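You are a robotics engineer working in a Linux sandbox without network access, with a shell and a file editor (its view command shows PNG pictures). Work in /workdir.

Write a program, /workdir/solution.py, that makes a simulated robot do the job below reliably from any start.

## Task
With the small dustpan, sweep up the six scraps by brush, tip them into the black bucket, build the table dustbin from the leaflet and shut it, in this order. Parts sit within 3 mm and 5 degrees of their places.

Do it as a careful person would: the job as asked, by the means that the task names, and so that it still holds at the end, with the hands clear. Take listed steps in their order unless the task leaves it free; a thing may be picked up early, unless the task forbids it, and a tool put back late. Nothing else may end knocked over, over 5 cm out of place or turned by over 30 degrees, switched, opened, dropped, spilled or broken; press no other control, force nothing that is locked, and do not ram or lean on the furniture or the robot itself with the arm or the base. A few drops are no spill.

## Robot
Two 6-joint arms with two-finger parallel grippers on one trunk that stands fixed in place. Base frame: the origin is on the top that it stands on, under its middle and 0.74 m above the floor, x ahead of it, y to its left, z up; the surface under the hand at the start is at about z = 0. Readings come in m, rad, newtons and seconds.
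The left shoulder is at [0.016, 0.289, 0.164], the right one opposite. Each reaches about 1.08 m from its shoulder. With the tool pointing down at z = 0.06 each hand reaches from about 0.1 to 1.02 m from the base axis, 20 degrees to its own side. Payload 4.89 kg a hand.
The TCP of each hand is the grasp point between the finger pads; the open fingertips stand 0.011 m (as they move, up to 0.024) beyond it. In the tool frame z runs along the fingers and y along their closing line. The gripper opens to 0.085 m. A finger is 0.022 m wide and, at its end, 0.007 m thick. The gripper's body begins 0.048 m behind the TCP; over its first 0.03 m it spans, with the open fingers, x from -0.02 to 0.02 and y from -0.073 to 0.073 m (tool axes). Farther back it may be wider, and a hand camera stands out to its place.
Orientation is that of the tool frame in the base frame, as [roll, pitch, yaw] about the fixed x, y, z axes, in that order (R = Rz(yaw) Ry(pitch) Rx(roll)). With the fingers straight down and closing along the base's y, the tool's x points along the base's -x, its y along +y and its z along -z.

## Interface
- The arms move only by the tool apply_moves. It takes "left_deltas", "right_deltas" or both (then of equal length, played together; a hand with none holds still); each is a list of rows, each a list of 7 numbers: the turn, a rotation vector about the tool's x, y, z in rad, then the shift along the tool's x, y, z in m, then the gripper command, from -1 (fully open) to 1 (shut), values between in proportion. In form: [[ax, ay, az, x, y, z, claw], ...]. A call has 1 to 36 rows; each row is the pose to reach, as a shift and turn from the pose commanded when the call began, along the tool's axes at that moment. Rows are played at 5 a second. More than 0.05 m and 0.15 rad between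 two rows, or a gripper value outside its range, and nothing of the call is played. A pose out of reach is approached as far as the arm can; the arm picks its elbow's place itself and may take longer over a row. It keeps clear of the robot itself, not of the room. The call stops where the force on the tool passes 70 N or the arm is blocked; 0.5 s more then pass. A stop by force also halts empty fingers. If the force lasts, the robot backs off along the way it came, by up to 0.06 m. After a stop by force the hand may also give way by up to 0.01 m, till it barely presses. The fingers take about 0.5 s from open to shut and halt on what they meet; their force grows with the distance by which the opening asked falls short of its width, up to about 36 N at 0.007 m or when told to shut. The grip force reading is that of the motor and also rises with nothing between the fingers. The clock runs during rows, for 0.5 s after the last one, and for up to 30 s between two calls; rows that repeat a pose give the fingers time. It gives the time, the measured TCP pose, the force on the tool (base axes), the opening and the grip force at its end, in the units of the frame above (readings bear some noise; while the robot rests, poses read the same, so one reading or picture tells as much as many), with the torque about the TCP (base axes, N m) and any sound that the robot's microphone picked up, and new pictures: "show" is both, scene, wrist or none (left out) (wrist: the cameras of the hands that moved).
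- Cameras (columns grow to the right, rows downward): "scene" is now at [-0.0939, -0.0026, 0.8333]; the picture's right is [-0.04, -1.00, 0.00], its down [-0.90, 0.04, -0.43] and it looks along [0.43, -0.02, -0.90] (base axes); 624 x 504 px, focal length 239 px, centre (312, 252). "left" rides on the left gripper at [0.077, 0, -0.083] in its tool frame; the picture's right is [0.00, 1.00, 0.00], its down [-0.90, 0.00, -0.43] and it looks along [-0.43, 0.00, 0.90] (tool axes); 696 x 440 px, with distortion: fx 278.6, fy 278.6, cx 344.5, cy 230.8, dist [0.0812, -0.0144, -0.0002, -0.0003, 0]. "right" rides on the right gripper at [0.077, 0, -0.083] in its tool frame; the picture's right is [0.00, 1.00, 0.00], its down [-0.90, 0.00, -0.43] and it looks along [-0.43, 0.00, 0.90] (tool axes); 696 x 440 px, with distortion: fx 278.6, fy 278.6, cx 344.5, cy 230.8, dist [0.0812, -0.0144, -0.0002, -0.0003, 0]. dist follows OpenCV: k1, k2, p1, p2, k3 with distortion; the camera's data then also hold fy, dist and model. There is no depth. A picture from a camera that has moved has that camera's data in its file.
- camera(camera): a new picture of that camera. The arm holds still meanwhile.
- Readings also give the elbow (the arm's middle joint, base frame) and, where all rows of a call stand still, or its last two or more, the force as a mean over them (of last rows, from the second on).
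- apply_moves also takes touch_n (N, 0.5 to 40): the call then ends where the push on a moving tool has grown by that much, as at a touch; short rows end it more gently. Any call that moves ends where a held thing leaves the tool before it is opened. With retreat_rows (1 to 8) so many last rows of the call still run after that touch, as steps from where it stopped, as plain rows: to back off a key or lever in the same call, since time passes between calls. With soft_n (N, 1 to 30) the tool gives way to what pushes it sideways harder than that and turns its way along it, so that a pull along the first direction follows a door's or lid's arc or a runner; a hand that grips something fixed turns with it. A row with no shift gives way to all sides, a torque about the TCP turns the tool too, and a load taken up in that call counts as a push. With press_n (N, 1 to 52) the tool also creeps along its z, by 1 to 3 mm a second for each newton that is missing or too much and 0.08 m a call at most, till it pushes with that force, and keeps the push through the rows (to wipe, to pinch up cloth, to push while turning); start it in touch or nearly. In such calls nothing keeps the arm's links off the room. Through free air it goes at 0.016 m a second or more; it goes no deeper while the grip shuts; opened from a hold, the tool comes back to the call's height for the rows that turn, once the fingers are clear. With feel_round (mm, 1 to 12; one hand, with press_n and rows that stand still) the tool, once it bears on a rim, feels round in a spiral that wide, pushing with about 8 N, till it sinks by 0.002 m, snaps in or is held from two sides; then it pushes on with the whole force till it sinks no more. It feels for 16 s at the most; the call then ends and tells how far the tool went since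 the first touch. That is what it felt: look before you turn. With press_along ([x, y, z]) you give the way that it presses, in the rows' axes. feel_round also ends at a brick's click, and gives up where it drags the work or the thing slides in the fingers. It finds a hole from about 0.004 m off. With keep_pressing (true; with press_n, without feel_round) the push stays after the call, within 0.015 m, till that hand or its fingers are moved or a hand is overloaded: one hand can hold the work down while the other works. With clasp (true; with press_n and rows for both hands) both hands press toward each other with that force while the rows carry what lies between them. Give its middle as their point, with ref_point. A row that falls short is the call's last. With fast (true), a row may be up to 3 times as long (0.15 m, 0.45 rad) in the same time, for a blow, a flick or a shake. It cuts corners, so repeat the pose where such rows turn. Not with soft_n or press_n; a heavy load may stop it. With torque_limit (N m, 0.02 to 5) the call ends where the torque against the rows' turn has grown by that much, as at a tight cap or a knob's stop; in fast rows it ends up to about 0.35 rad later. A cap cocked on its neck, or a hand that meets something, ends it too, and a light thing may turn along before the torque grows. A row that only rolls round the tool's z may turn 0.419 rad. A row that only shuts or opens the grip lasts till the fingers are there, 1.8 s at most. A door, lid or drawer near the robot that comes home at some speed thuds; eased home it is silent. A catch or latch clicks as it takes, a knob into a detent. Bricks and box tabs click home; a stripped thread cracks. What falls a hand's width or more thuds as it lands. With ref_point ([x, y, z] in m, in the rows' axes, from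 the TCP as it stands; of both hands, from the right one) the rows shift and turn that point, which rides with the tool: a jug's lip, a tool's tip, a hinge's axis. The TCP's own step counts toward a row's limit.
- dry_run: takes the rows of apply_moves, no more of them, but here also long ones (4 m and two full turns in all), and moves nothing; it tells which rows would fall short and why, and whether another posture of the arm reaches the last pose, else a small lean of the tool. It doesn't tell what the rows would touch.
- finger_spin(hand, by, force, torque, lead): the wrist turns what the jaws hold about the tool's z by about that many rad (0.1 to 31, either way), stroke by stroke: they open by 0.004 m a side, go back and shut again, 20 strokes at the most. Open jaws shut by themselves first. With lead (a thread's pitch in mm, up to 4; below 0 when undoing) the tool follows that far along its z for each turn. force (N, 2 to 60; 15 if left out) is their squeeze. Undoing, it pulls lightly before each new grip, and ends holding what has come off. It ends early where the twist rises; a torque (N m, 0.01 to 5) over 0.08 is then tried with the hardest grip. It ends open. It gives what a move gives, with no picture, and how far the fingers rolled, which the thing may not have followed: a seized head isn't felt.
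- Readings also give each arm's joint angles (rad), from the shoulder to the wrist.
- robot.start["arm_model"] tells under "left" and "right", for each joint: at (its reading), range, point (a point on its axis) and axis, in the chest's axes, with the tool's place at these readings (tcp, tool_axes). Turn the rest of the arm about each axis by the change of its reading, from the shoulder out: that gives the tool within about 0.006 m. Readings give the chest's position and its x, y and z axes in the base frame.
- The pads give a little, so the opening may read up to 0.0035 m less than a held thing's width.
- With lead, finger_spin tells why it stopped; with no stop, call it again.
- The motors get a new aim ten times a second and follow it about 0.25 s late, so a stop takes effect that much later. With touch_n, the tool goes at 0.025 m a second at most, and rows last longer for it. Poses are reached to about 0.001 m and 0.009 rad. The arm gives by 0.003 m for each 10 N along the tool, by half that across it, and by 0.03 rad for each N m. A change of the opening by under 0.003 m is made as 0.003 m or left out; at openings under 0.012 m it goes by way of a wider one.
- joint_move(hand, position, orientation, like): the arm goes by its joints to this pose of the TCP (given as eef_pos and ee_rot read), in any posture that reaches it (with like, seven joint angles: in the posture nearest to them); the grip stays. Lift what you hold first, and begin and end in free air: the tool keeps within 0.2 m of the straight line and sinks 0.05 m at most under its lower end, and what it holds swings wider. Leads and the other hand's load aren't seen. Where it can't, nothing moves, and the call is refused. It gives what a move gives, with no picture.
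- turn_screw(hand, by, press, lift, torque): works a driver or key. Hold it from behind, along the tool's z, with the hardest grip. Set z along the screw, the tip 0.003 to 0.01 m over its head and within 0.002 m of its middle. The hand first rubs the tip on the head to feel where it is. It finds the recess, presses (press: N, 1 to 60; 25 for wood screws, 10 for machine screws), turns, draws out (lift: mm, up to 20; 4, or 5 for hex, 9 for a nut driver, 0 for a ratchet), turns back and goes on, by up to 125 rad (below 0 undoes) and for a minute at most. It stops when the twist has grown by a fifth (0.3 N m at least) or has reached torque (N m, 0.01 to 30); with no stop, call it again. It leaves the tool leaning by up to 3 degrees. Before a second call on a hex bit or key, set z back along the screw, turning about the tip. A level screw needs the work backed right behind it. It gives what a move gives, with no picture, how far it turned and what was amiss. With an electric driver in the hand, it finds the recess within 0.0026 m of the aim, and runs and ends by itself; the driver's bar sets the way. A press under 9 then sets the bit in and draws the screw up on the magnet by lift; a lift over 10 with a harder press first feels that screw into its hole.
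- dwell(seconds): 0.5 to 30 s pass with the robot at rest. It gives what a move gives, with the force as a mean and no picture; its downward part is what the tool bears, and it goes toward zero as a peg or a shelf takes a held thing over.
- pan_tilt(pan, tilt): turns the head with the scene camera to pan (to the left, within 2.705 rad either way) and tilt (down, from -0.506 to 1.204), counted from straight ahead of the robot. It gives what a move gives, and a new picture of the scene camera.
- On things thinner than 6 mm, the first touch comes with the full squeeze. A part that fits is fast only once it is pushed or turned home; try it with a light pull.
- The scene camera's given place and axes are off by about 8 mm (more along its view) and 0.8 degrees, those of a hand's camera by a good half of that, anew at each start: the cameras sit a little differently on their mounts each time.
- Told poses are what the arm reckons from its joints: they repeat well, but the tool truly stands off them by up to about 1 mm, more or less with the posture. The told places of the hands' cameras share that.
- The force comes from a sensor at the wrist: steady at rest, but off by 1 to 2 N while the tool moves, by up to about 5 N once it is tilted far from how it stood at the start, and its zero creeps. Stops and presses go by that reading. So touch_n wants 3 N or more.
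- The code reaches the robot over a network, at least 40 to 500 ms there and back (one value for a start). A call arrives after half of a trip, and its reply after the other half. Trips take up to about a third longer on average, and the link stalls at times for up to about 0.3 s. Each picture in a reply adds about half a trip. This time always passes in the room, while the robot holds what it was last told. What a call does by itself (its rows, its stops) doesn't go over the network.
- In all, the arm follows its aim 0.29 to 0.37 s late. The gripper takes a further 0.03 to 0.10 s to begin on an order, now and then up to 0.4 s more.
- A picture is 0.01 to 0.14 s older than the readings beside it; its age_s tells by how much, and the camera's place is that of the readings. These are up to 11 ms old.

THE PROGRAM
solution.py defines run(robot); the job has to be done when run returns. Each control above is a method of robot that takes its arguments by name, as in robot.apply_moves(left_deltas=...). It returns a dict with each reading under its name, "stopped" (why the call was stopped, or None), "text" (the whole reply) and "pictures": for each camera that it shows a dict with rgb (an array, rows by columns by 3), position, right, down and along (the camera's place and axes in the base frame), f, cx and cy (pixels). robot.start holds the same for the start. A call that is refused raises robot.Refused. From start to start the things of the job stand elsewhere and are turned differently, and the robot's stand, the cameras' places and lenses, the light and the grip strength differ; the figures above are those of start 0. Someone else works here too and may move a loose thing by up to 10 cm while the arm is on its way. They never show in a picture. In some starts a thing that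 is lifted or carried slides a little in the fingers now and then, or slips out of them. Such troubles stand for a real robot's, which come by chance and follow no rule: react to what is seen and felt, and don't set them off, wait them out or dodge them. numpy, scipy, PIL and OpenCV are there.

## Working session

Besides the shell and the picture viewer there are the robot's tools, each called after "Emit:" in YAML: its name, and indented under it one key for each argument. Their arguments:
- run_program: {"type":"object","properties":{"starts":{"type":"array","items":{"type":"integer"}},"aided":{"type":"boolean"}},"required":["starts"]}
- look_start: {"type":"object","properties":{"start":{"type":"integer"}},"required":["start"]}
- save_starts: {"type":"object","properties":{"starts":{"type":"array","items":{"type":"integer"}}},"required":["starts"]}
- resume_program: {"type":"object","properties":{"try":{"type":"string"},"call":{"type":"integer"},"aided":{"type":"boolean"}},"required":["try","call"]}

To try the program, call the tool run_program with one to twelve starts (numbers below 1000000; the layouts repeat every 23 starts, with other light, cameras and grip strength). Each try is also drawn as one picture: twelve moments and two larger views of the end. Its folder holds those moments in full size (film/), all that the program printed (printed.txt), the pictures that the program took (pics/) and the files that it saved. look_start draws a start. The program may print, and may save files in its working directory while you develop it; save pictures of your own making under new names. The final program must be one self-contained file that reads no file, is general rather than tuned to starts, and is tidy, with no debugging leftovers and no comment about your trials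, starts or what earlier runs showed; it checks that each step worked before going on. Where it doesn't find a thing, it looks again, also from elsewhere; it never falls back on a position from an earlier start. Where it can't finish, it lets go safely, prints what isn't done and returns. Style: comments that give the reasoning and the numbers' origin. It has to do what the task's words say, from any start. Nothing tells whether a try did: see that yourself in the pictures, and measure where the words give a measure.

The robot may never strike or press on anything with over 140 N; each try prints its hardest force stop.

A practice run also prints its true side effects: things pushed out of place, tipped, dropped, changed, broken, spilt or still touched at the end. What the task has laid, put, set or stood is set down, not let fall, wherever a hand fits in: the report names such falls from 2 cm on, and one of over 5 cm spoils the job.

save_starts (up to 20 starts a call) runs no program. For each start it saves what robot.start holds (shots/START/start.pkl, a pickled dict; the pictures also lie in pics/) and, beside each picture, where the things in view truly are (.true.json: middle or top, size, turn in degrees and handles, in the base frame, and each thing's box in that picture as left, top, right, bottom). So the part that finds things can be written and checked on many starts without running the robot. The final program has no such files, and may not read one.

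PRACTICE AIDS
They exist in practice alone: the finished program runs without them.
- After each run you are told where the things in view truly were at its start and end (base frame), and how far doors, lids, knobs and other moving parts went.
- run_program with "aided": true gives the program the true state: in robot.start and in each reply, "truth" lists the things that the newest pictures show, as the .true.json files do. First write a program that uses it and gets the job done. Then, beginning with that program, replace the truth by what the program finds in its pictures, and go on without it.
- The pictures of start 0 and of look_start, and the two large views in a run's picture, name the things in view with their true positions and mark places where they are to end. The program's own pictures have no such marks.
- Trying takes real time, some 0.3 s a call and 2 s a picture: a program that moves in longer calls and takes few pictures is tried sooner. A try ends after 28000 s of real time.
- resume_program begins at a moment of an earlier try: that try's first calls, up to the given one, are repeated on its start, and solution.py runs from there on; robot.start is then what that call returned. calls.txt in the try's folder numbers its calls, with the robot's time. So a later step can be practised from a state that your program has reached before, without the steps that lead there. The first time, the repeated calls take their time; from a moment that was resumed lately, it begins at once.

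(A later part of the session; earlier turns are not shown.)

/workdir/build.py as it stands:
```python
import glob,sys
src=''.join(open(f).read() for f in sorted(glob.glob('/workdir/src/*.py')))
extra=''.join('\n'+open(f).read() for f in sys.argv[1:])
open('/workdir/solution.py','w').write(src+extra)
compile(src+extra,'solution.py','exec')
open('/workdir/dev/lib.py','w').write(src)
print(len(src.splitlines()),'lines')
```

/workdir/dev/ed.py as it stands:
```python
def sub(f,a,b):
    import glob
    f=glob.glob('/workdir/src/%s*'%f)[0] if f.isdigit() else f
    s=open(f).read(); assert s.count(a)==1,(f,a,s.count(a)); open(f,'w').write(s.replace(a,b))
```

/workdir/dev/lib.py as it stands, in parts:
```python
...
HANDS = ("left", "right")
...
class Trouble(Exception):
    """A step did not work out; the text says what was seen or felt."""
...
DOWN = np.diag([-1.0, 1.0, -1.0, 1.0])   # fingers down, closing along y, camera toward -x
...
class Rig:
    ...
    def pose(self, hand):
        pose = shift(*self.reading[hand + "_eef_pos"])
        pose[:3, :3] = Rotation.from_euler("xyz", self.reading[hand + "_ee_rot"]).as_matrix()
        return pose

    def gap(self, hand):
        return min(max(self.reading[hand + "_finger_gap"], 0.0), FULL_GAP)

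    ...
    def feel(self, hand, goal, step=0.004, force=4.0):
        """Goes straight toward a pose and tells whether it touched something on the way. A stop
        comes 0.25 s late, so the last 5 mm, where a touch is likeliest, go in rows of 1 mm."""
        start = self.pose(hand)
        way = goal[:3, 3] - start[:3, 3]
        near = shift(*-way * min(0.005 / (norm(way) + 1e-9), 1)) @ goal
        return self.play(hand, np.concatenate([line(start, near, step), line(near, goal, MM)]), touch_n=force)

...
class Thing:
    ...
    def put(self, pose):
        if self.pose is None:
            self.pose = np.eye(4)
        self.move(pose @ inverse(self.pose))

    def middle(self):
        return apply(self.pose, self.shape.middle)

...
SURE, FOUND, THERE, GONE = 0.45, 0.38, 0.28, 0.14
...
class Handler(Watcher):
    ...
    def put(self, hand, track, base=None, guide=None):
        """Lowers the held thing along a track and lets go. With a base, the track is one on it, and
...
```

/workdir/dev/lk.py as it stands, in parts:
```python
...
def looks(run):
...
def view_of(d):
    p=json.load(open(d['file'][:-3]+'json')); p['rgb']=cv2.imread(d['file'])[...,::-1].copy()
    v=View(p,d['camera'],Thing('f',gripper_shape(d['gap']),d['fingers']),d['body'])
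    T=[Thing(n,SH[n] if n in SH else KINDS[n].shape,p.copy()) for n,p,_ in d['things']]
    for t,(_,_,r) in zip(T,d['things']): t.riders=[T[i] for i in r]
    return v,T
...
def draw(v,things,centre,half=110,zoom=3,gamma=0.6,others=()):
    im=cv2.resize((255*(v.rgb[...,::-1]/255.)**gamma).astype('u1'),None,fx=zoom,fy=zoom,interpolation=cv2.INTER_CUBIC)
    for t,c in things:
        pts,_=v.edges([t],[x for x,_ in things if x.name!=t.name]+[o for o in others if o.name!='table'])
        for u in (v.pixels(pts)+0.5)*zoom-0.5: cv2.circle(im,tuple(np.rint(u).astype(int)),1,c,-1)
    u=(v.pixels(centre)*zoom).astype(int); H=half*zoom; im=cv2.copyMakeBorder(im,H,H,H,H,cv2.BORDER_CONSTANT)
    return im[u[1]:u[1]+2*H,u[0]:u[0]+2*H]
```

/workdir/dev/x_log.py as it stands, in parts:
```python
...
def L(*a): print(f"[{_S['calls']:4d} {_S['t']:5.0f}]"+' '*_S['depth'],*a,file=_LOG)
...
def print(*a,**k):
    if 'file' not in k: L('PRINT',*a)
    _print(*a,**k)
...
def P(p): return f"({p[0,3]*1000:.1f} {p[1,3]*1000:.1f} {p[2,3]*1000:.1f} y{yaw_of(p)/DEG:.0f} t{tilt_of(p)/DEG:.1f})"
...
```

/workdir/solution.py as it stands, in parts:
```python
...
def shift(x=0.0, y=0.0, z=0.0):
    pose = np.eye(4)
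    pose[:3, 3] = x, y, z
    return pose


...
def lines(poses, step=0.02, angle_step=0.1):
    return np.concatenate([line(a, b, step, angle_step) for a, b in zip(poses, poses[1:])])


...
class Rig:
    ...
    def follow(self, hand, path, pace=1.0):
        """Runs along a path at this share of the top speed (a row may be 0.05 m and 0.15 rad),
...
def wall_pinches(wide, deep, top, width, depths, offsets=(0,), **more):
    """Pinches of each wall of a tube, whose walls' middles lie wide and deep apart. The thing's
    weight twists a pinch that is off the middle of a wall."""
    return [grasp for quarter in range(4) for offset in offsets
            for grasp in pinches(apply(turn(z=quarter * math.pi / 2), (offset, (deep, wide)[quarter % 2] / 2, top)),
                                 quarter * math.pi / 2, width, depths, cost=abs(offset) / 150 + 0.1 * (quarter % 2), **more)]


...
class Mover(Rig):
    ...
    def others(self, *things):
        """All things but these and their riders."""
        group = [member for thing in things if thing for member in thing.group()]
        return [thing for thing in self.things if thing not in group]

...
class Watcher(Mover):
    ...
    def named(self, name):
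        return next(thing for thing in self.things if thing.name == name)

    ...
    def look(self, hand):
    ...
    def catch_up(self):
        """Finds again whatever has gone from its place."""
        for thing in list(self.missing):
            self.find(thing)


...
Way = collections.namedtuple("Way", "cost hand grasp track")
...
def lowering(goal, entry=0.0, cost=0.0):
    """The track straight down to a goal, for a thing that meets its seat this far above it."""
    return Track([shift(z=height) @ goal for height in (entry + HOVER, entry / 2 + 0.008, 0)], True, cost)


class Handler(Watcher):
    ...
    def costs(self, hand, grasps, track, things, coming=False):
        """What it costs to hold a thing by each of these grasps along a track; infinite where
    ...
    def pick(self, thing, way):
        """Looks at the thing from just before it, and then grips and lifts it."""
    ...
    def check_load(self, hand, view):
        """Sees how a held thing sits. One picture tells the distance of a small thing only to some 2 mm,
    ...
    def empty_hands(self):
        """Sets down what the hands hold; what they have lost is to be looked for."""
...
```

```bash
cd /workdir; python3 - <<'E'
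import sys; sys.path.insert(0,'/workdir/dev')
from ed import sub
sub('64','''        slid = fits[1][0] > fits[0][0] + 0.14
        if fits[slid][0] >= THERE:
            self.hold[hand] = fits[slid][1]
            self.gripped[hand] = self.hold[hand] if slid else self.gripped[hand]
        thing.put(tool @ self.hold[hand])
        if fits[slid][0] < THERE:
            raise Trouble(f"the {thing.name} is not seen in the fingers as it was gripped")
''','''        snug, slid = fits
        share, hold = slid if slid[0] > snug[0] + 0.14 else snug
        if share >= THERE:
            self.hold[hand] = hold
        thing.put(tool @ self.hold[hand])
        if share < THERE:
            raise Trouble(f"the {thing.name} is not seen in the fingers as it was gripped")
        if hold is slid[1]:
            self.gripped[hand] = hold
''')
sub('64','''            any(self.feel(hand, tool, 0.002) for tool in tools[1:])
''','''            for tool in tools[1:]:
                if self.feel(hand, tool, 0.002):
                    break
''')
E
python3 build.py dev/x_log.py; cat dev/fake.py | head -120; cat dev/all.sh
```

```text
2420 lines
import os,sys,pickle,time,traceback,types
sys.path.insert(0,'/workdir/dev')
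import lib
from lib import *
from sv import world
from why import why
class Refused(Exception): pass
class Robot:
    Refused=Refused
    def __init__(s,n):
        s.start=pickle.load(open(f'/workdir/shots/{n}/start.pkl','rb')); s.r={k:v for k,v in s.start.items() if k!='pictures'}; s.width={h:0 for h in HANDS}; s.calls=0; s.rows=0
    def apply_moves(s,**o):
        s.calls+=1; r=dict(s.r,stopped=None,heard='snap' if o.get('press_n',0)>=10 else None)
        for h in HANDS:
            R=o.get(h+'_deltas')
            if not R: continue
            assert 1<=len(R)<=36; R=np.array(R); s.rows+=len(R)
            P=np.array([nudge(np.r_[x[3:6],x[:3]]) for x in R]); Q=np.concatenate([[np.eye(4)],P]); D=inverse(Q[:-1])@Q[1:]
            if norm(D[:,:3,3]).max()>0.05 or norm(rotvec(D)).max()>0.15: raise Refused('row too long')
            p=shift(*r[h+'_eef_pos']); p[:3,:3]=Rotation.from_euler('xyz',r[h+'_ee_rot']).as_matrix(); s.path=(h,p@Q); p=p@P[-1]
            r[h+'_eef_pos']=p[:3,3]; r[h+'_ee_rot']=Rotation.from_matrix(p[:3,:3]).as_euler('xyz'); r[h+'_finger_gap']=max((1-R[-1,6])/2*FULL_GAP,s.width[h])
        s.r=r; return r
class Job(Builder):
    def __init__(s,robot,n): super().__init__(robot); s.n=n; s.pics=0; s.picks=[]; s.true=np.array(pickle.load(open(f'/workdir/dev/cal/s{n}.pkl','rb'))); s.strokes=0
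    def look(s,hand): s.pics+=1; return types.SimpleNamespace(fingers=[Thing('f',None,s.pose(hand))],camera=np.eye(4))
    def take_stock(s,chart):
        s.things=world(s.n); s.table=s.named('table'); s.named('collar').riders=[s.named('lid')]
        if s.n==4: s.named('pan').put(flat(0.135,-0.635,165*DEG+math.pi)@shift(0,-0.0855))
    def follow_up(s,*a,**k): return True
    def inspect(s,t): s.look_at(t.middle(),0.17,3,(35,50)); s.inspected.append(t)
    def find(s,t): s.missing.remove(t)
    def litter(s,*a): return list(s.true)
    def pan_is_empty(s): return True
    def pick(s,t,w):
        s.robot.width[w.hand]=0; g=s.grip
        def grip(h,gap):
            if gap==0: s.robot.width[h]=w.grasp.width
            return g(h,gap)
        s.grip=grip
        try: super().pick(t,w)
        finally: del s.grip
        s.picks.append(f'{t.name}:{w.hand[0]}{round(lean_of(s.pose(w.hand))/DEG)}/{round(lean_of(w.track.poses[-1]@w.grasp.pose)/DEG)}')
    def stage(s,thing,tracks,starts,ends):
        r=super().stage(thing,tracks,starts,ends)
        if os.environ.get('DBG'): print('  stage',thing.name,thing.middle().round(2),{h:(len(starts[h]),len(ends[h])) for h in HANDS},'->',[(round(float(t.cost),1),t.poses[-1][:2,3].round(2).tolist()) for t in r])
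        return r
    def blockers(s,thing,test):
        r=super().blockers(thing,test)
        if os.environ.get('DBG'): print('  blockers',thing.name,[t.name for t in r])
        return r
    def let_go(s,h,g): s.robot.width[h]=0; super().let_go(h,g)
    def send(s,steps,**o):
        st=super().send(steps,**o); h,P=s.robot.path
        if len(steps)==1 and apart(P[0],P[-1])[0]>0.001:
            Q=lines(P,0.015); ts=[t for t in s.others(s.load[h]) if t.name!='scrap']; f=sys._getframe(1); fs=[]
            while f: fs.append(f.f_code.co_name); f=f.f_back
            if 'run_legs' in fs:
                S=s.slack(h,Q,s.gap(h),ts,0,s.load_points(h),s.balls(OTHER[h])[0])
                if S[:,:-7].min()<-0.006 or S[:,-7:].min()<-0.012: print('  HIT',h,fs[3:7],why(s,h,Q,s.gap(h),ts,0,s.load_points(h),s.balls(OTHER[h])[0])[:150])
        if s.load[h] and s.load[h].name=='brush' and len(s.true):
            B=P@s.hold[h]
            if B[:,2,3].max()<0.008 and apart(B[0],B[-1])[0]>0.02:
                B=lines(B,0.003); sg=np.sign((B[-1,:3,3]-B[0,:3,3])@B[len(B)//2,:3,1]); s.strokes+=1
                rows=np.array([(b[0,3],b[1,3],yaw_of(b)+(sg<0)*math.pi) for b in B])
                s.true=np.c_[brushed(s.true[None,:,:2],rows[None])[0],np.zeros(len(s.true))]
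                L=apply(inverse(s.named('pan').pose),s.true); s.true=s.true[~((L[:,1]>0.01)&(np.abs(L[:,0])<0.055))]
        return st
import os
_steps=lib.steps_of
def steps_of(job):
    S=list(_steps(job).items()); part=os.environ.get('PART','')
    return dict(S[:2] if part=='s' else S[:1]+[('x',lambda:setattr(job,'things',job.others(*job.scraps())))]+S[2:] if part=='b' else S)
lib.steps_of=steps_of
_p=print
lib.print=lambda t:_p(t.split(' Not done')[0])
lib.blot_on=lambda *a:0
lib.mount_error=lambda v:np.eye(4); lib.Chart=lambda *a:None
lib.fit=lambda t,*a,**k:(1-abs(tilt_of(t.pose)),100)
if __name__=='__main__':
  for n in map(int,sys.argv[1:]):
    t0=time.time(); r=Robot(n); J=[]; lib.Builder=lambda robot:(J.append(Job(robot,n)),J[0])[1]
    print(f'--- {n}',flush=True)
    try: lib.run(r)
    except Exception: traceback.print_exc(limit=-3,file=sys.stdout)
    j=J[0]; pickle.dump([(t.name,t.pose) for t in j.things],open(f'/workdir/dev/out/e{n}.pkl','wb')); p=j.named('plinth').pose
    print(f'{time.time()-t0:.0f}s calls {r.calls} rows {r.rows} pics {j.pics} strokes {j.strokes} site {p[0,3]:.2f} {p[1,3]:.2f} {yaw_of(p)/DEG:.0f}',*j.picks,flush=True)
#!/bin/bash
export OMP_NUM_THREADS=1 OPENBLAS_NUM_THREADS=1; cd /workdir/dev; mkdir -p out
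echo ${@:-$(seq 0 22)} | tr ' ' '\n' | xargs -P2 -I{} sh -c 'timeout 500 python3 fake.py {} > out/{}.txt 2>&1'
for n in ${@:-$(seq 0 22)}; do cat out/$n.txt; done | cut -c1-420
```

Emit:
resume_program:
  try: "038_start5"
  call: 107
  aided: true

```text
start 5: the program ran to its end; ended at 620 s after 145 calls; force stops 0; side effects: none; picture: runs/042_start5/film.png
truly, at the start (base frame, m): small dustpan middle [0.195, -0.226, 0.02], turned -93.0 degrees; black bucket middle [0.323, 0.497, 0.057], turned 112.0 degrees; bin plinth middle [0.241, 0.092, 0.011], turned -156.0 degrees; small bag roll middle [0.534, -0.17, 0.013], turned -54.0 degrees; small bag roll middle [0.403, -0.121, 0.013], turned -145.0 degrees; charcoal pod middle [0.37, -0.044, 0.012], turned -15.0 degrees; liner hoop middle [0.41, 0.241, 0.006], turned -101.0 degrees; bin shell middle [0.238, 0.296, 0.069], turned -86.0 degrees; lid collar middle [0.563, 0.449, 0.018], turned 6.0 degrees; brush comb middle [0.356, 0.071, 0.011], turned -105.0 degrees; brush hook middle [0.381, 0.011, 0.012], turned 40.0 degrees; label clip middle [0.453, 0.072, 0.009], turned -20.0 degrees; table bin lid middle [0.556, 0.518, 0.085], turned to 96.0 degrees (shut 0.0, open 96.0); leaflet middle [0.614, 0.118, 0.133], turned -90.0 degrees; hand brush middle [0.435, -0.192, 0.042], turned -10.0 degrees; bristles middle [0.436, -0.184, 0.015], turned to -0.0 degrees (shut -45.0, open 45.0)
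truly, at the end (base frame, m): small dustpan middle [0.195, -0.226, 0.02], turned -93.0 degrees; black bucket middle [0.187, -0.022, 0.103], turned 59.0 degrees; bin plinth middle [0.19, -0.02, 0.011], turned 59.0 degrees; liner hoop middle [0.313, 0.133, 0.006], turned -150.0 degrees; bin shell middle [0.19, -0.02, 0.081], turned 59.0 degrees; lid collar middle [0.563, 0.449, 0.018], turned 6.0 degrees; brush comb middle [0.356, 0.07, 0.011], turned -105.0 degrees; brush hook middle [0.381, 0.011, 0.012], turned 40.0 degrees; label clip middle [0.453, 0.072, 0.009], turned -20.0 degrees; leaflet middle [0.614, 0.118, 0.133], turned -90.0 degrees; hand brush middle [0.435, -0.192, 0.042], turned -10.0 degrees; table bin lid middle [0.556, 0.518, 0.085], turned to 96.0 degrees (shut 0.0, open 96.0); bristles middle [0.433, -0.201, 0.015], turned to -0.0 degrees (shut -45.0, open 45.0); bristles middle [0.436, -0.184, 0.015], turned to -0.0 degrees (shut -45.0, open 45.0)
truly, parts that move: table bin lid turns from 0 (shut) to 96 (open) degrees: 96 at the start, 96 to 96 on the way, 96 at the end; bristles turns from -45 (shut) to 45 (open) degrees: -0 at the start, -0 to -0 on the way, -0 at the end; bristles turns from -45 (shut) to 45 (open) degrees: -0 at the start, -0 to -0 on the way, -0 at the end; bristles turns from -45 (shut) to 45 (open) degrees: -0 at the start, -0 to -0 on the way, -0 at the end
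Trouble: the left hand stopped in row 7 (left hand): the held thing left the tool; the commanded pose is now the measured one.
Trouble: the fingers met something on their way to the hoop.
Trouble: the left hand stopped in row 1 (left hand): the held thing left the tool; the commanded pose is now the measured one.
Trouble: no hand can take the hoop as it is needed.
Trouble: no hand can take the hoop as it is needed.
Trouble: no hand can take the hoop as it is needed.
Stopped: no hand can take the hoop as it is needed
```

```bash
cd /workdir; ./lg | cut -c1-170 | grep -v -E "grip |feel .* False" | head -150
```

```text
[ 107     0] ==== 4 lay the pod in (real 0s)
[ 107     0] seat pod 0.01
[ 107     0]  pick pod <left w28 c0.73 at[ 0.  0. 36.] lean0>
[ 113   275]   fu pod pic28 0.71/86 d[0.3 0.3 0. ] 0.5deg (369.0 -42.7 0.0 y-3 t0.0)  | true-mid [ 1. -1.  0.] y-15.0 t0
[ 118   286]   hold pod pic29 0.77/70 0.76/70  d[-0.9  0.7  0. ] r[ 0.1  0.4 -0. ] (369.5 -41.7 24.5 y-3 t0.7)  | true-mid [ 1. -0.  1.] y-15.0 t0
[ 118   286]  put left to(219.9 60.4 10.8 y-89 t0.0) plinth
[ 122   294]   hold pod pic30 0.79/68 0.83/68  d[-0.9  0.9  0. ] r[-0.6  0.5 -0. ] (219.0 60.3 46.1 y-90 t0.5)  | true-mid [ 0. -0. -0.] y-101.0 t1
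[ 122   294]   fu plinth pic30 0.63/559 d[-0.3  0.5  1. ] 0.0deg (219.6 60.9 -0.2 y-89 t0.0)  | true-mid [0. 0. 0.] y91.0 t0
[ 124   299]   feel left True left [-0.3  0.  -4.3] F [-0. -0.  1.]
[ 127   304]  fu plinth pic31 0.67/713 d[-0.3  0.3  0. ] 0.0deg (219.3 61.2 -0.1 y-89 t0.0)  | true-mid [ 1. -0.  0.] y91.0 t0
[ 127   304]  fu pod pic31 0.84/60 d[-1.4 -0.2  0. ] 2.0deg (217.9 60.3 11.9 y-89 t2.0)  | true-mid [ 1. -1.  0.] y-101.0 t0
[ 127   304] ==== 5 click the shell on (real 36s)
[ 127   304] seat shell 0.01
[ 127   304]  pick shell <left w7 c0.21 at[ -0. -55. 138.] lean0>
[ 131   311]   fu shell pic32 0.56/356 d[ 0.9 -0.7  0. ] 0.2deg (237.4 296.0 -0.0 y93 t0.0)  | true-mid [ 1. -0.  0.] y-86.0 t0
[ 136   321]   hold shell pic33 0.66/268 0.69/268  d[0.1 1.  0.2] r[-0.3  0.3 -0. ] (237.6 295.9 24.5 y93 t0.3)  | true-mid [1. 0. 1.] y-87.0 t1
[ 136   321]  put left to(219.3 61.2 12.9 y-89 t0.0) plinth
[ 141   334]   hold shell pic34 0.65/268 0.69/269  d[0.1 1.3 0.3] r[-0.5  0.3 -0. ] (218.3 64.1 47.3 y-89 t0.5)  | true-mid [ 1. -2.  1.] y91.0 t0
[ 141   334]   fu plinth pic34 0.73/571 d[-0.7  0.5 -0. ] 0.2deg (218.6 61.7 -0.2 y-90 t0.0)  | true-mid [ 1. -1.  0.] y91.0 t0
[ 143   339]   feel left True left [  0.3  -0.2 -10. ] F [-1. -0. -0.]
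[ 145   341]   hold shell pic35 0.67/269 0.71/269  d[0.3 1.2 0.3] r[-0.4  0.4 -0. ] (218.2 63.1 48.4 y-90 t0.1)  | true-mid [ 2. -1.  1.] y90.0 t0
[ 145   341]   fu plinth pic35 0.68/559 d[-0.2  0.9 -0.7] 0.1deg (218.4 62.7 -0.9 y-90 t0.0)  | true-mid [ 2. -2.  1.] y91.0 t0
[ 147   346]   feel left True left [ -0.2   0.6 -13.5] F [-1. -0.  1.]
[ 149   348]   hold shell pic36 0.66/269 0.71/269  d[0.3 1.2 0.3] r[-0.4  0.4 -0.1] (217.2 66.3 47.1 y-90 t0.5)  | true-mid [ 1. -2. -0.] y90.0 t1
[ 149   348]   fu plinth pic36 0.69/580 d[-0.5 -0.2  1.2] 0.1deg (217.9 62.5 0.3 y-89 t0.0)  | true-mid [ 2. -2. -0.] y91.0 t0
[ 151   350]   hold shell pic37 0.68/268 0.71/269  d[0.3 1.2 0.3] r[-0.4  0.4 -0. ] (216.7 64.3 47.5 y-89 t0.3)  | true-mid [ 1. -1.  1.] y91.0 t0
[ 151   350]   fu plinth pic37 0.72/564 d[ 0.  -0.5  0.2] 0.1deg (217.9 62.1 0.5 y-89 t0.0)  | true-mid [ 2. -1. -0.] y91.0 t0
[ 153   356]   feel left True left [-0.1  0.4 -3.7] F [-1.  0.  2.]
[ 156   360]  fu plinth pic38 0.69/607 d[-0.9  0.3  0.6] 0.3deg (217.0 62.3 1.1 y-90 t0.0)  | true-mid [ 2. -1. -1.] y90.0 t0
[ 156   360]  fu shell pic38 0.67/323 d[-0.7 -0.4 -0.1] 0.4deg (216.9 61.5 13.4 y-90 t0.3)  | true-mid [ 2. -1. -0.] y90.0 t0
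[ 156   360] press shell
[ 167   389]  press 5 left z0.1740 F[-1.  1.  4.] right z0.1751 F[-1. -1.  1.]
[ 168   392]  press 10 left z0.1738 F[-1.  4.  9.] right z0.1746 F[-2. -6.  9.]
[ 169   394]  HEARD snap
[ 169   394]  press 15 left z0.1727 F[-0.  7. 14.] right z0.1734 F[-2. -6. 14.]
[ 170   396] ==== 6 hang the bucket in (real 113s)
[ 170   396] seat bucket 0.104
[ 170   396]  pick bucket <left w3 c0.73 at[  0.  48. 132.] lean3>
[ 175   405]   fu bucket pic39 0.83/154 d[1.3 0.  0. ] 0.1deg (322.1 497.7 -0.0 y112 t0.0)  | true-mid [ 1. -1.  0.] y112.0 t0
[ 180   415]   hold bucket pic40 0.78/112 0.79/112  d[-0.7  1.1 -0.3] r[-0.4 -0.   0. ] (322.5 497.6 24.9 y112 t0.3)  | true-mid [-0. -0.  0.] y112.0 t0
[ 180   415]  put left to(217.0 62.3 47.1 y90 t0.0) plinth
[ 185   429]   hold bucket pic41 0.77/112 0.79/114  d[-0.7 -0.2  0.7] r[0.9 0.1 0. ] (213.5 62.6 175.6 y90 t1.3)  | true-mid [ 0. -1.  0.] y90.0 t2
[ 185   429]   fu plinth pic41 0.71/322 d[ 0.7 -0.5 -0.6] 0.3deg (217.7 61.8 0.5 y-89 t0.0)  | true-mid [ 1. -1. -1.] y90.0 t0
[ 187   431]   hold bucket pic42 0.77/112 0.81/114  d[-0.8 -0.3  0.8] r[ 1.  0. -0.] (216.1 60.8 174.6 y91 t0.5)  | true-mid [ 0. -0. -1.] y91.0 t1
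[ 187   431]   fu plinth pic42 0.73/340 d[ 0.1 -0.1 -0.3] 0.2deg (217.8 61.7 0.2 y-90 t0.0)  | true-mid [ 1. -1. -0.] y90.0 t0
[ 190   447]   feel left True left [-0.2 -0.3 -4.2] F [-1.  0.  1.]
[ 193   451]  fu plinth pic43 0.74/238 d[ 0.4 -0.3 -0.5] 0.1deg (218.2 61.5 -0.3 y-90 t0.0)  | true-mid [ 1. -0.  0.] y90.0 t0
[ 193   451]  fu bucket pic43 0.81/130 d[-1.4  0.3 -0.1] 0.4deg (216.1 62.2 46.1 y91 t0.3)  | true-mid [ 2. -1. -0.] y90.0 t0
[ 193   451] ==== 7 lay the hoop on (real 151s)
[ 193   451] seat hoop 0.01
[ 193   451]  pick hoop <left w4 c1.24 at[ 0. 52. 33.] lean0>
[ 197   463]   fu hoop pic44 0.71/293 d[0.6 0.4 0. ] 0.0deg (408.7 241.9 -0.0 y79 t0.0)  | true-mid [ 1. -1.  0.] y-101.0 t0
[ 201   473]   STOPPED stopped in row 7 (left hand): the held thing left the tool; the commanded pose is now the measured one
[ 201   473]   RAISE Trouble the left hand stopped in row 7 (left hand): the held thing left the tool; the commanded pose is now the measured one in pick
[ 201   473]  PRINT Trouble: the left hand stopped in row 7 (left hand): the held thing left the tool; the commanded pose is now the measured one.
[ 201   473]  lose hoop
[ 201   473]  find hoop
[ 211   491]   locate hoop [0.7  0.07] (412.0 240.8 0.0 y79 t0.0)  | true-mid [ 1. -1.  0.] y-101.0 t0
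[ 211   491]  pick hoop <left w4 c1.24 at[ 0. 52. 33.] lean0>
[ 214   503]   fu hoop pic48 0.69/293 d[0.5 0.2 0. ] 0.0deg (412.5 241.0 0.0 y79 t0.0)  | true-mid [ 0. -1.  0.] y-101.0 t0
[ 216   509]   feel left True left [-0.1 -0.1 -3.9] F [-0.  1.  2.]
[ 217   512]   lose hoop
[ 217   512]   RAISE Trouble the fingers met something on their way to the hoop in pick
[ 217   512]  PRINT Trouble: the fingers met something on their way to the hoop.
[ 217   512]  find hoop
[ 227   530]   locate hoop [0.65 0.02] (365.6 323.2 -0.0 y78 t0.0)  | true-mid [ 1. -0.  0.] y-102.0 t0
[ 227   530]  pick hoop <left w4 c1.32 at[ -0. -52.  33.] lean0>
[ 231   539]   fu hoop pic52 0.69/293 d[ 0.1 -0.3  0. ] 0.0deg (365.7 322.8 -0.0 y78 t0.0)  | true-mid [1. 0. 0.] y-102.0 t0
[ 236   549]   hold hoop pic53 0.47/193 0.65/196 SLID d[0.  1.1 7.5] r[-4.1  0.6  0.2] (365.6 322.9 16.9 y78 t4.2)  | true-mid [2. 0. 1.] y-102.0 t6
[ 236   549]  put left to(218.2 61.5 155.7 y-90 t0.0) plinth bucket
[ 240   564]   STOPPED stopped in row 1 (left hand): the held thing left the tool; the commanded pose is now the measured one
[ 240   564]   RAISE Trouble the left hand stopped in row 1 (left hand): the held thing left the tool; the commanded pose is now the measured one in travel
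[ 240   564]  PRINT Trouble: the left hand stopped in row 1 (left hand): the held thing left the tool; the commanded pose is now the measured one.
[ 240   564]  lose hoop
[ 240   564]  find hoop
[ 249   582]   locate hoop [0.75 0.29] (311.3 133.7 0.0 y31 t0.0)  | true-mid [ 2. -1.  0.] y-150.0 t180
[ 249   582]  bring hoop
[ 249   582]   PRINT Trouble: no hand can take the hoop as it is needed.
[ 249   582]   PRINT Trouble: no hand can take the hoop as it is needed.
[ 249   582]   RAISE NoWay no hand can take the hoop as it is needed in bring
[ 249   582]  PRINT Trouble: no hand can take the hoop as it is needed.
[ 249   582] PRINT Stopped: no hand can take the hoop as it is needed
[ 252   620] END real 293s cpu 47
```

View /workdir/runs/042_start5/film.png

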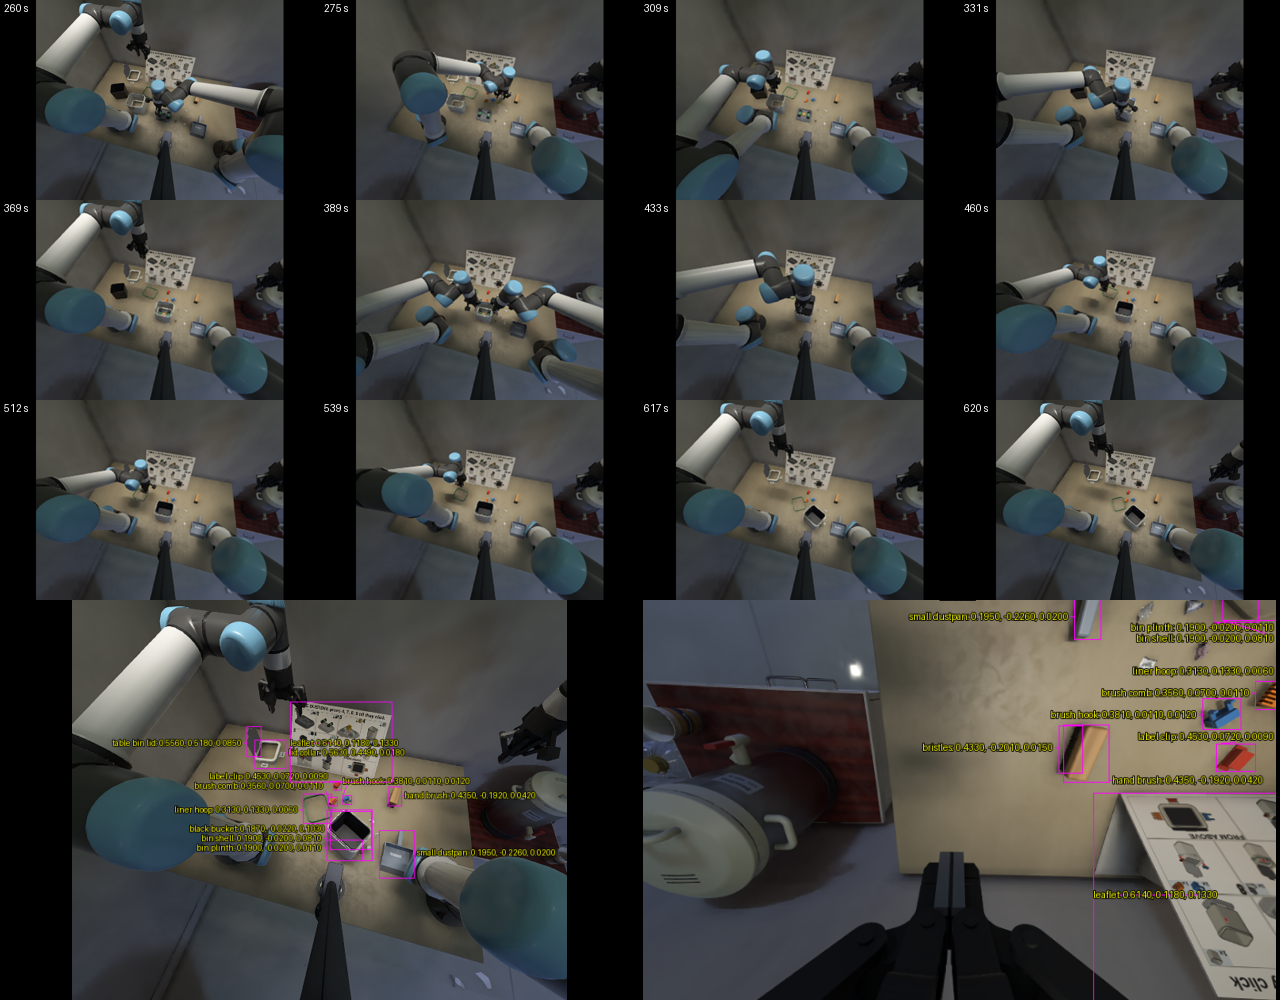

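```bash
cd /workdir/dev; export OMP_NUM_THREADS=1; cat > h4.py <<'E'
from lk import *
LK=looks(sys.argv[1])
for pic,d in LK.items():
    t=[x for x in d['truth'] if x['name'] in ('bin shell',)]
    if pic>42: print(pic,d['hand'],np.round(d['fingers'][:3,3],3),[(x['centre'],x['yaw']) for x in t],d['file'][-14:])
E
python3 h4.py 042; grep -n -i hoop *.py | grep -v "^lib\|^x_log\|^lk" | head; sed -n 236,243p ../runs/042_start5/calls.txt
```

```text
43 left [0.163 0.063 0.249] [([0.219, 0.061, 0.081], 90.0)] s/232_left.png
44 left [0.357 0.253 0.103] [([0.219, 0.061, 0.081], 90.0)] s/237_left.png
45 left [0.406 0.227 0.214] [([0.219, 0.061, 0.081], 90.0)] s/245_left.png
46 left [0.323 0.314 0.179] [([0.219, 0.061, 0.081], 90.0)] s/249_left.png
47 left [0.464 0.339 0.18 ] [([0.219, 0.061, 0.081], 90.0)] s/252_left.png
48 left [0.361 0.252 0.103] [([0.219, 0.061, 0.081], 90.0)] s/255_left.png
49 left [0.411 0.226 0.214] [([0.219, 0.061, 0.081], 90.0)] s/263_left.png
50 left [0.327 0.312 0.179] [([0.219, 0.061, 0.081], 90.0)] s/266_left.png
51 left [0.467 0.338 0.18 ] [([0.219, 0.061, 0.081], 90.0)] s/269_left.png
52 left [0.415 0.312 0.102] [([0.219, 0.061, 0.081], 90.0)] s/273_left.png
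53 left [0.415 0.312 0.057] [([0.219, 0.061, 0.081], 90.0)] s/279_left.png
54 left [0.216 0.047 0.214] [([0.19, -0.02, 0.081], 59.0)] s/287_left.png
55 left [0.209 0.076 0.213] [([0.19, -0.02, 0.081], 59.0)] s/290_left.png
56 left [0.232 0.068 0.214] [([0.19, -0.02, 0.081], 59.0)] s/293_left.png
col.py:10:            if t.name in('roll','pod','comb','hook','label','hoop','brush','shell','bucket','plinth','pan','collar'):
col.py:11:                p=apply(t.pose,{'roll':(0,0,0.024),'pod':(0.0,0,0.024),'comb':(0,0,0.022),'hook':(0,0,0.022),'label':(-0.007,0,0.011),'hoop':(0.062,0,0.012),'brush':(0,0,0.053),'shell':(0.065,0,0.1),'bucket':(0.055,0,0.08),'plinth':(0,0.03,0.02),'pan':(0.03,0.04,0.003),'collar':(0.06,0,0.03)}[t.name])[None]
d2.py:7:    for t,seat in [(rolls[0],shift(0.038,0,FLOOR)),(rolls[1],shift(-0.038,0,FLOOR)),(j.named('pod'),shift(z=FLOOR)),(j.named('shell'),shift(z=FLOOR)),(j.named('bucket'),shift(z=LEDGE)),(j.named('hoop'),shift(z=SHELL_TOP)),(j.named('collar'),shift(z=COLLAR_FOOT))][:upto]:
plot.py:2:COL={'hook':(255,80,0),'comb':(0,140,255),'label':(0,0,255),'roll':(0,160,0),'pod':(0,200,220),'scrap':(200,0,200),'pan':(160,120,0),'brush':(40,90,160),'bucket':(0,0,0),'hoop':(0,120,0)}
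s1.py:6:    for name,shape,per in (('shell',SHELL,180),('bucket',BUCKET,180),('collar',COLLAR,360),('plinth',PLINTH,180),('hoop',HOOP,180),('pan',PAN,360),('brush',BRUSH,180)):
s2.py:7:    for name in ('shell','bucket','hoop','plinth','collar','pan','brush','roll','roll','pod','comb','hook','label'):
sv.py:30:NAMES={'bin plinth':('plinth',PLINTH,(0,0)),'bin shell':('shell',SHELL,(0,0)),'black bucket':('bucket',BUCKET,(0,0)),'liner hoop':('hoop',HOOP,(0,0)),'lid collar':('collar',COLLAR,(0,0.0125)),
sv.py:48:                if t.name in('plinth','shell','bucket','hoop','collar','pan') and not t.tilt:
t1.py:13:'hoop':(Thing('s',HOOP,flat(0.444,0.058,96*DEG)),[V5[12],V5[13],S[3],S[4]]),
tune.py:40:    if n=='hoop': tune(n,lambda w,d,h,c,wall,tp:Shape([Prism(w,d,0,h,corner=c,wall=wall,taper=tp)]),dict(w=128,d=108,h=12,c=19,wall=4,tp=0),0.35)
236 549.5 s camera
237 552.8 s apply_moves
238 560.9 s apply_moves
239 563.4 s apply_moves
240 564.4 s apply_moves
241 566.8 s apply_moves
242 568.9 s apply_moves
243 569.2 s camera
```

```bash
cd /workdir; cat > dev/e4.py <<'E'
for h in HANDS: L(h,P(job.pose(h)@DOWN),job.gap(h),job.reading[h+'_force'])
for c in ('left','scene'):
    r=job.robot.camera(camera=c); L([(t['name'],t['centre'],t.get('yaw'),t.get('tilt')) for t in r['truth'] if t['name'] in('liner hoop','bin shell')])
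E
echo '{"snap":"/workdir/runs/042_start5/snap7.pkl","exp":"/workdir/dev/e4.py"}' > dev/cfg.json
```

```text
(no output)
```

Emit:
resume_program:
  try: "042_start5"
  call: 238
  aided: true

```text
start 5: the program ran to its end; ended at 562 s after 2 calls; force stops 0; side effects: mini hoop is still touched; picture: runs/043_start5/film.png
truly, at the start (base frame, m): small dustpan middle [0.195, -0.226, 0.02], turned -93.0 degrees; black bucket middle [0.323, 0.497, 0.057], turned 112.0 degrees; bin plinth middle [0.241, 0.092, 0.011], turned -156.0 degrees; small bag roll middle [0.534, -0.17, 0.013], turned -54.0 degrees; small bag roll middle [0.403, -0.121, 0.013], turned -145.0 degrees; charcoal pod middle [0.37, -0.044, 0.012], turned -15.0 degrees; liner hoop middle [0.41, 0.241, 0.006], turned -101.0 degrees; bin shell middle [0.238, 0.296, 0.069], turned -86.0 degrees; lid collar middle [0.563, 0.449, 0.018], turned 6.0 degrees; brush comb middle [0.356, 0.071, 0.011], turned -105.0 degrees; brush hook middle [0.381, 0.011, 0.012], turned 40.0 degrees; label clip middle [0.453, 0.072, 0.009], turned -20.0 degrees; table bin lid middle [0.556, 0.518, 0.085], turned to 96.0 degrees (shut 0.0, open 96.0); leaflet middle [0.614, 0.118, 0.133], turned -90.0 degrees; hand brush middle [0.435, -0.192, 0.042], turned -10.0 degrees; bristles middle [0.436, -0.184, 0.015], turned to -0.0 degrees (shut -45.0, open 45.0)
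truly, at the end (base frame, m): small dustpan middle [0.195, -0.226, 0.02], turned -93.0 degrees; black bucket middle [0.187, -0.022, 0.103], turned 59.0 degrees; bin plinth middle [0.19, -0.02, 0.011], turned 59.0 degrees; liner hoop middle [0.257, 0.05, 0.184], turned 61.0 degrees; bin shell middle [0.19, -0.02, 0.081], turned 59.0 degrees; lid collar middle [0.563, 0.449, 0.018], turned 6.0 degrees; brush comb middle [0.356, 0.071, 0.011], turned -105.0 degrees; brush hook middle [0.381, 0.011, 0.012], turned 40.0 degrees; label clip middle [0.453, 0.072, 0.009], turned -20.0 degrees; paper crumb middle [0.295, -0.046, 0.007], turned 24.0 degrees; milk sweet wrapper middle [0.245, -0.079, 0.007], turned -82.0 degrees; paper crumb middle [0.189, -0.117, 0.007], turned -135.0 degrees; torn wrapper corner middle [0.311, -0.113, 0.006], turned 77.0 degrees; foil crumb middle [0.252, -0.141, 0.005], turned -29.0 degrees; hand brush middle [0.435, -0.192, 0.042], turned -10.0 degrees; bristles middle [0.436, -0.184, 0.015], turned to -0.0 degrees (shut -45.0, open 45.0)
truly, parts that move: table bin lid turns from 0 (shut) to 96 (open) degrees: 96 at the start, 96 to 96 on the way, 96 at the end; bristles turns from -45 (shut) to 45 (open) degrees: -0 at the start, -0 to -0 on the way, -0 at the end
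```

```bash
cd /workdir; ./lg | cut -c1-250; cd dev; cat > h2.py <<'E'
from lk import *
LK=looks('042'); ims=[]
for pic in (53,35):
    d=LK[pic]; v,T=view_of(d); t=T[d['load']]
    if pic==53: ims.append(draw(v,[],t.middle(),half=200,zoom=2,gamma=0.7))
    else: ims.append(draw(v,[(t,(0,0,255)),([x for x in T if x.name=='plinth'][0],(0,255,255))],t.middle()+(0,0,0.02),half=133,zoom=3,gamma=0.5)); 
ims[1]=cv2.resize(ims[1],(800,800))
cv2.imwrite('../pics/t.png',np.hstack(ims))
E
python3 h2.py
```

```text
[ 193     0] left (216.8 71.1 236.3 y61 t3.5) 0.0031 [-0.4, 0.2, -0.4]
[ 193     0] right (360.1 -419.6 380.8 y0 t0.3) 0.0 [0.1, 0.6, -0.5]
[ 194     0] [('liner hoop', [0.257, 0.05, 0.184], 61.0, 28), ('bin shell', [0.19, -0.02, 0.081], 59.0, 0)]
[ 195     0] [('liner hoop', [0.257, 0.05, 0.184], 61.0, 28), ('bin shell', [0.19, -0.02, 0.081], 59.0, 0)]
```

View /workdir/pics/t.png

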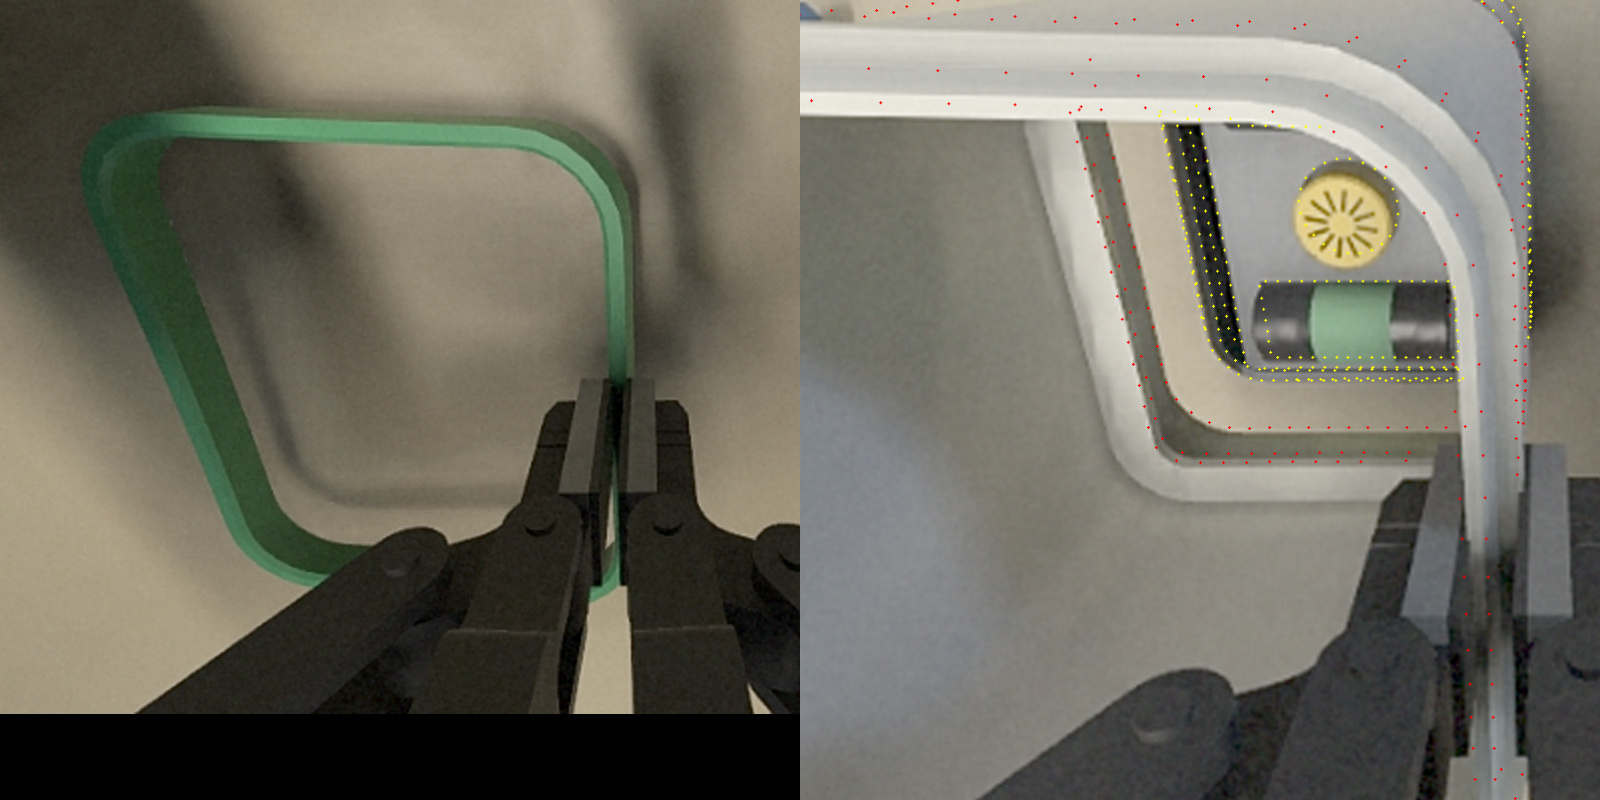

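```bash
cd /workdir; grep -h -i "hoop" runs/01[0-7]*/solution.py | sort | uniq -c | cut -c1-220 | head -12; cat > dev/e5.py <<'E'
hoop=job.named('hoop')
for depth,hand in ((8,'left'),(10,'left'),(11,'left')):
    G=[g for g in wall_pinches(124.3,104.3,12,4.2,(depth,),leans=(0,)) if g.opening>0.015]
    c=job.costs(hand,G,lowering(hoop.pose),[t for t in job.others(hoop)],True) if depth<11 else c
    if not np.isfinite(c).any(): L('no room',depth); continue
    g=G[int(np.argmin(c+[g.cost for g in G]))]
    try:
        job.pick(hoop,Way(0,hand,g,lowering(hoop.pose)))
        for i in range(2):
            p=job.pose(hand); job.follow(hand,lines([p,shift(0,0.04,0.04)@p,p]),0.6); job.reading=job.robot.dwell(seconds=6); job.check_load(hand,job.look(hand)); L('gap',job.gap(hand),job.reading[hand+'_finger_force'])
        job.put(hand,lowering(job.origin[hand]))
    except Trouble as e: L(e); job.empty_hands(); job.catch_up()
E
echo '{"snap":"/workdir/runs/042_start5/snap7.pkl","exp":"/workdir/dev/e5.py"}' > dev/cfg.json
```

```text
      1         L.fly('left',camera_on((0.196,-0.02,z),d,175,62),0.32); L.shot('left',tag); L.tr('shell','bucket','hoop','collar')
      1         L.grip('left',0.085); L.fly('left',camera_on((0.196,-0.02,z),d,-110,55),0.32); L.shot('left',tag); L.tr('shell','bucket','hoop','collar')
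      1     L.fly(h,P2@G,0.24,0.17); L.shot(h,'hoop over'); L.tr('hoop')
      2     L.fly(h,P2@G,0.24,0.175); side('hoop over')
      2     L.grip(h,0.014); L.up(h,0.24); L.shot('left','hoop in'); L.tr('hoop','shell','bucket'); L.fly('left',PARK['left'],0.32)
      1     L.grip(h,0.014); L.up(h,0.24); L.shot('left','hoop in'); L.tr('hoop','shell','bucket'); L.fly(h,PARK[h],0.3)
      3     L.grip(h,0.02); L.fly(h,T,0.24); L.grip(h,0); L.say(h,'grip hoop'); L.up(h,0.24,0.5); L.shot(h,'hoop held'); L.tr('hoop')
      1     L.grip(h,0.028); L.up(h,0.33); L.shot('right','collar on'); L.tr('collar','hoop','bucket','shell','lid')
      1     L.lower(h,shift(z=0.12)@PL@G); L.shot('right','collar down'); L.tr('collar','hoop','bucket')
      3     L.lower(h,shift(z=0.14)@P2@G); L.shot('left','hoop down'); L.tr('hoop','bucket')
```

Emit:
resume_program:
  try: "042_start5"
  call: 193
  aided: true

```text
start 5: the program ran to its end; ended at 589 s after 61 calls; force stops 0; side effects: none; picture: runs/044_start5/film.png
truly, at the start (base frame, m): small dustpan middle [0.195, -0.226, 0.02], turned -93.0 degrees; black bucket middle [0.323, 0.497, 0.057], turned 112.0 degrees; bin plinth middle [0.241, 0.092, 0.011], turned -156.0 degrees; small bag roll middle [0.534, -0.17, 0.013], turned -54.0 degrees; small bag roll middle [0.403, -0.121, 0.013], turned -145.0 degrees; charcoal pod middle [0.37, -0.044, 0.012], turned -15.0 degrees; liner hoop middle [0.41, 0.241, 0.006], turned -101.0 degrees; bin shell middle [0.238, 0.296, 0.069], turned -86.0 degrees; lid collar middle [0.563, 0.449, 0.018], turned 6.0 degrees; brush comb middle [0.356, 0.071, 0.011], turned -105.0 degrees; brush hook middle [0.381, 0.011, 0.012], turned 40.0 degrees; label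 clip middle [0.453, 0.072, 0.009], turned -20.0 degrees; table bin lid middle [0.556, 0.518, 0.085], turned to 96.0 degrees (shut 0.0, open 96.0); leaflet middle [0.614, 0.118, 0.133], turned -90.0 degrees; hand brush middle [0.435, -0.192, 0.042], turned -10.0 degrees; bristles middle [0.436, -0.184, 0.015], turned to -0.0 degrees (shut -45.0, open 45.0)
truly, at the end (base frame, m): small dustpan middle [0.195, -0.226, 0.02], turned -93.0 degrees; black bucket middle [0.218, 0.061, 0.103], turned 90.0 degrees; bin plinth middle [0.219, 0.061, 0.011], turned 90.0 degrees; liner hoop middle [0.409, 0.245, 0.006], turned -101.0 degrees; bin shell middle [0.219, 0.061, 0.081], turned 90.0 degrees; lid collar middle [0.563, 0.449, 0.018], turned 6.0 degrees; brush comb middle [0.356, 0.071, 0.011], turned -105.0 degrees; brush hook middle [0.381, 0.011, 0.012], turned 40.0 degrees; label clip middle [0.453, 0.072, 0.009], turned -20.0 degrees; leaflet middle [0.614, 0.118, 0.133], turned -90.0 degrees; paper crumb middle [0.295, -0.046, 0.007], turned 24.0 degrees; table bin lid middle [0.556, 0.518, 0.085], turned to 96.0 degrees (shut 0.0, open 96.0); toffee wrapper middle [0.19, -0.043, 0.006], turned 173.0 degrees; milk sweet wrapper middle [0.245, -0.079, 0.007], turned -82.0 degrees; torn wrapper corner middle [0.311, -0.113, 0.006], turned 77.0 degrees; hand brush middle [0.435, -0.192, 0.042], turned -10.0 degrees
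truly, parts that move: table bin lid turns from 0 (shut) to 96 (open) degrees: 96 at the start, 96 to 96 on the way, 96 at the end; bristles turns from -45 (shut) to 45 (open) degrees: -0 at the start, -0 to -0 on the way, -0 at the end
```

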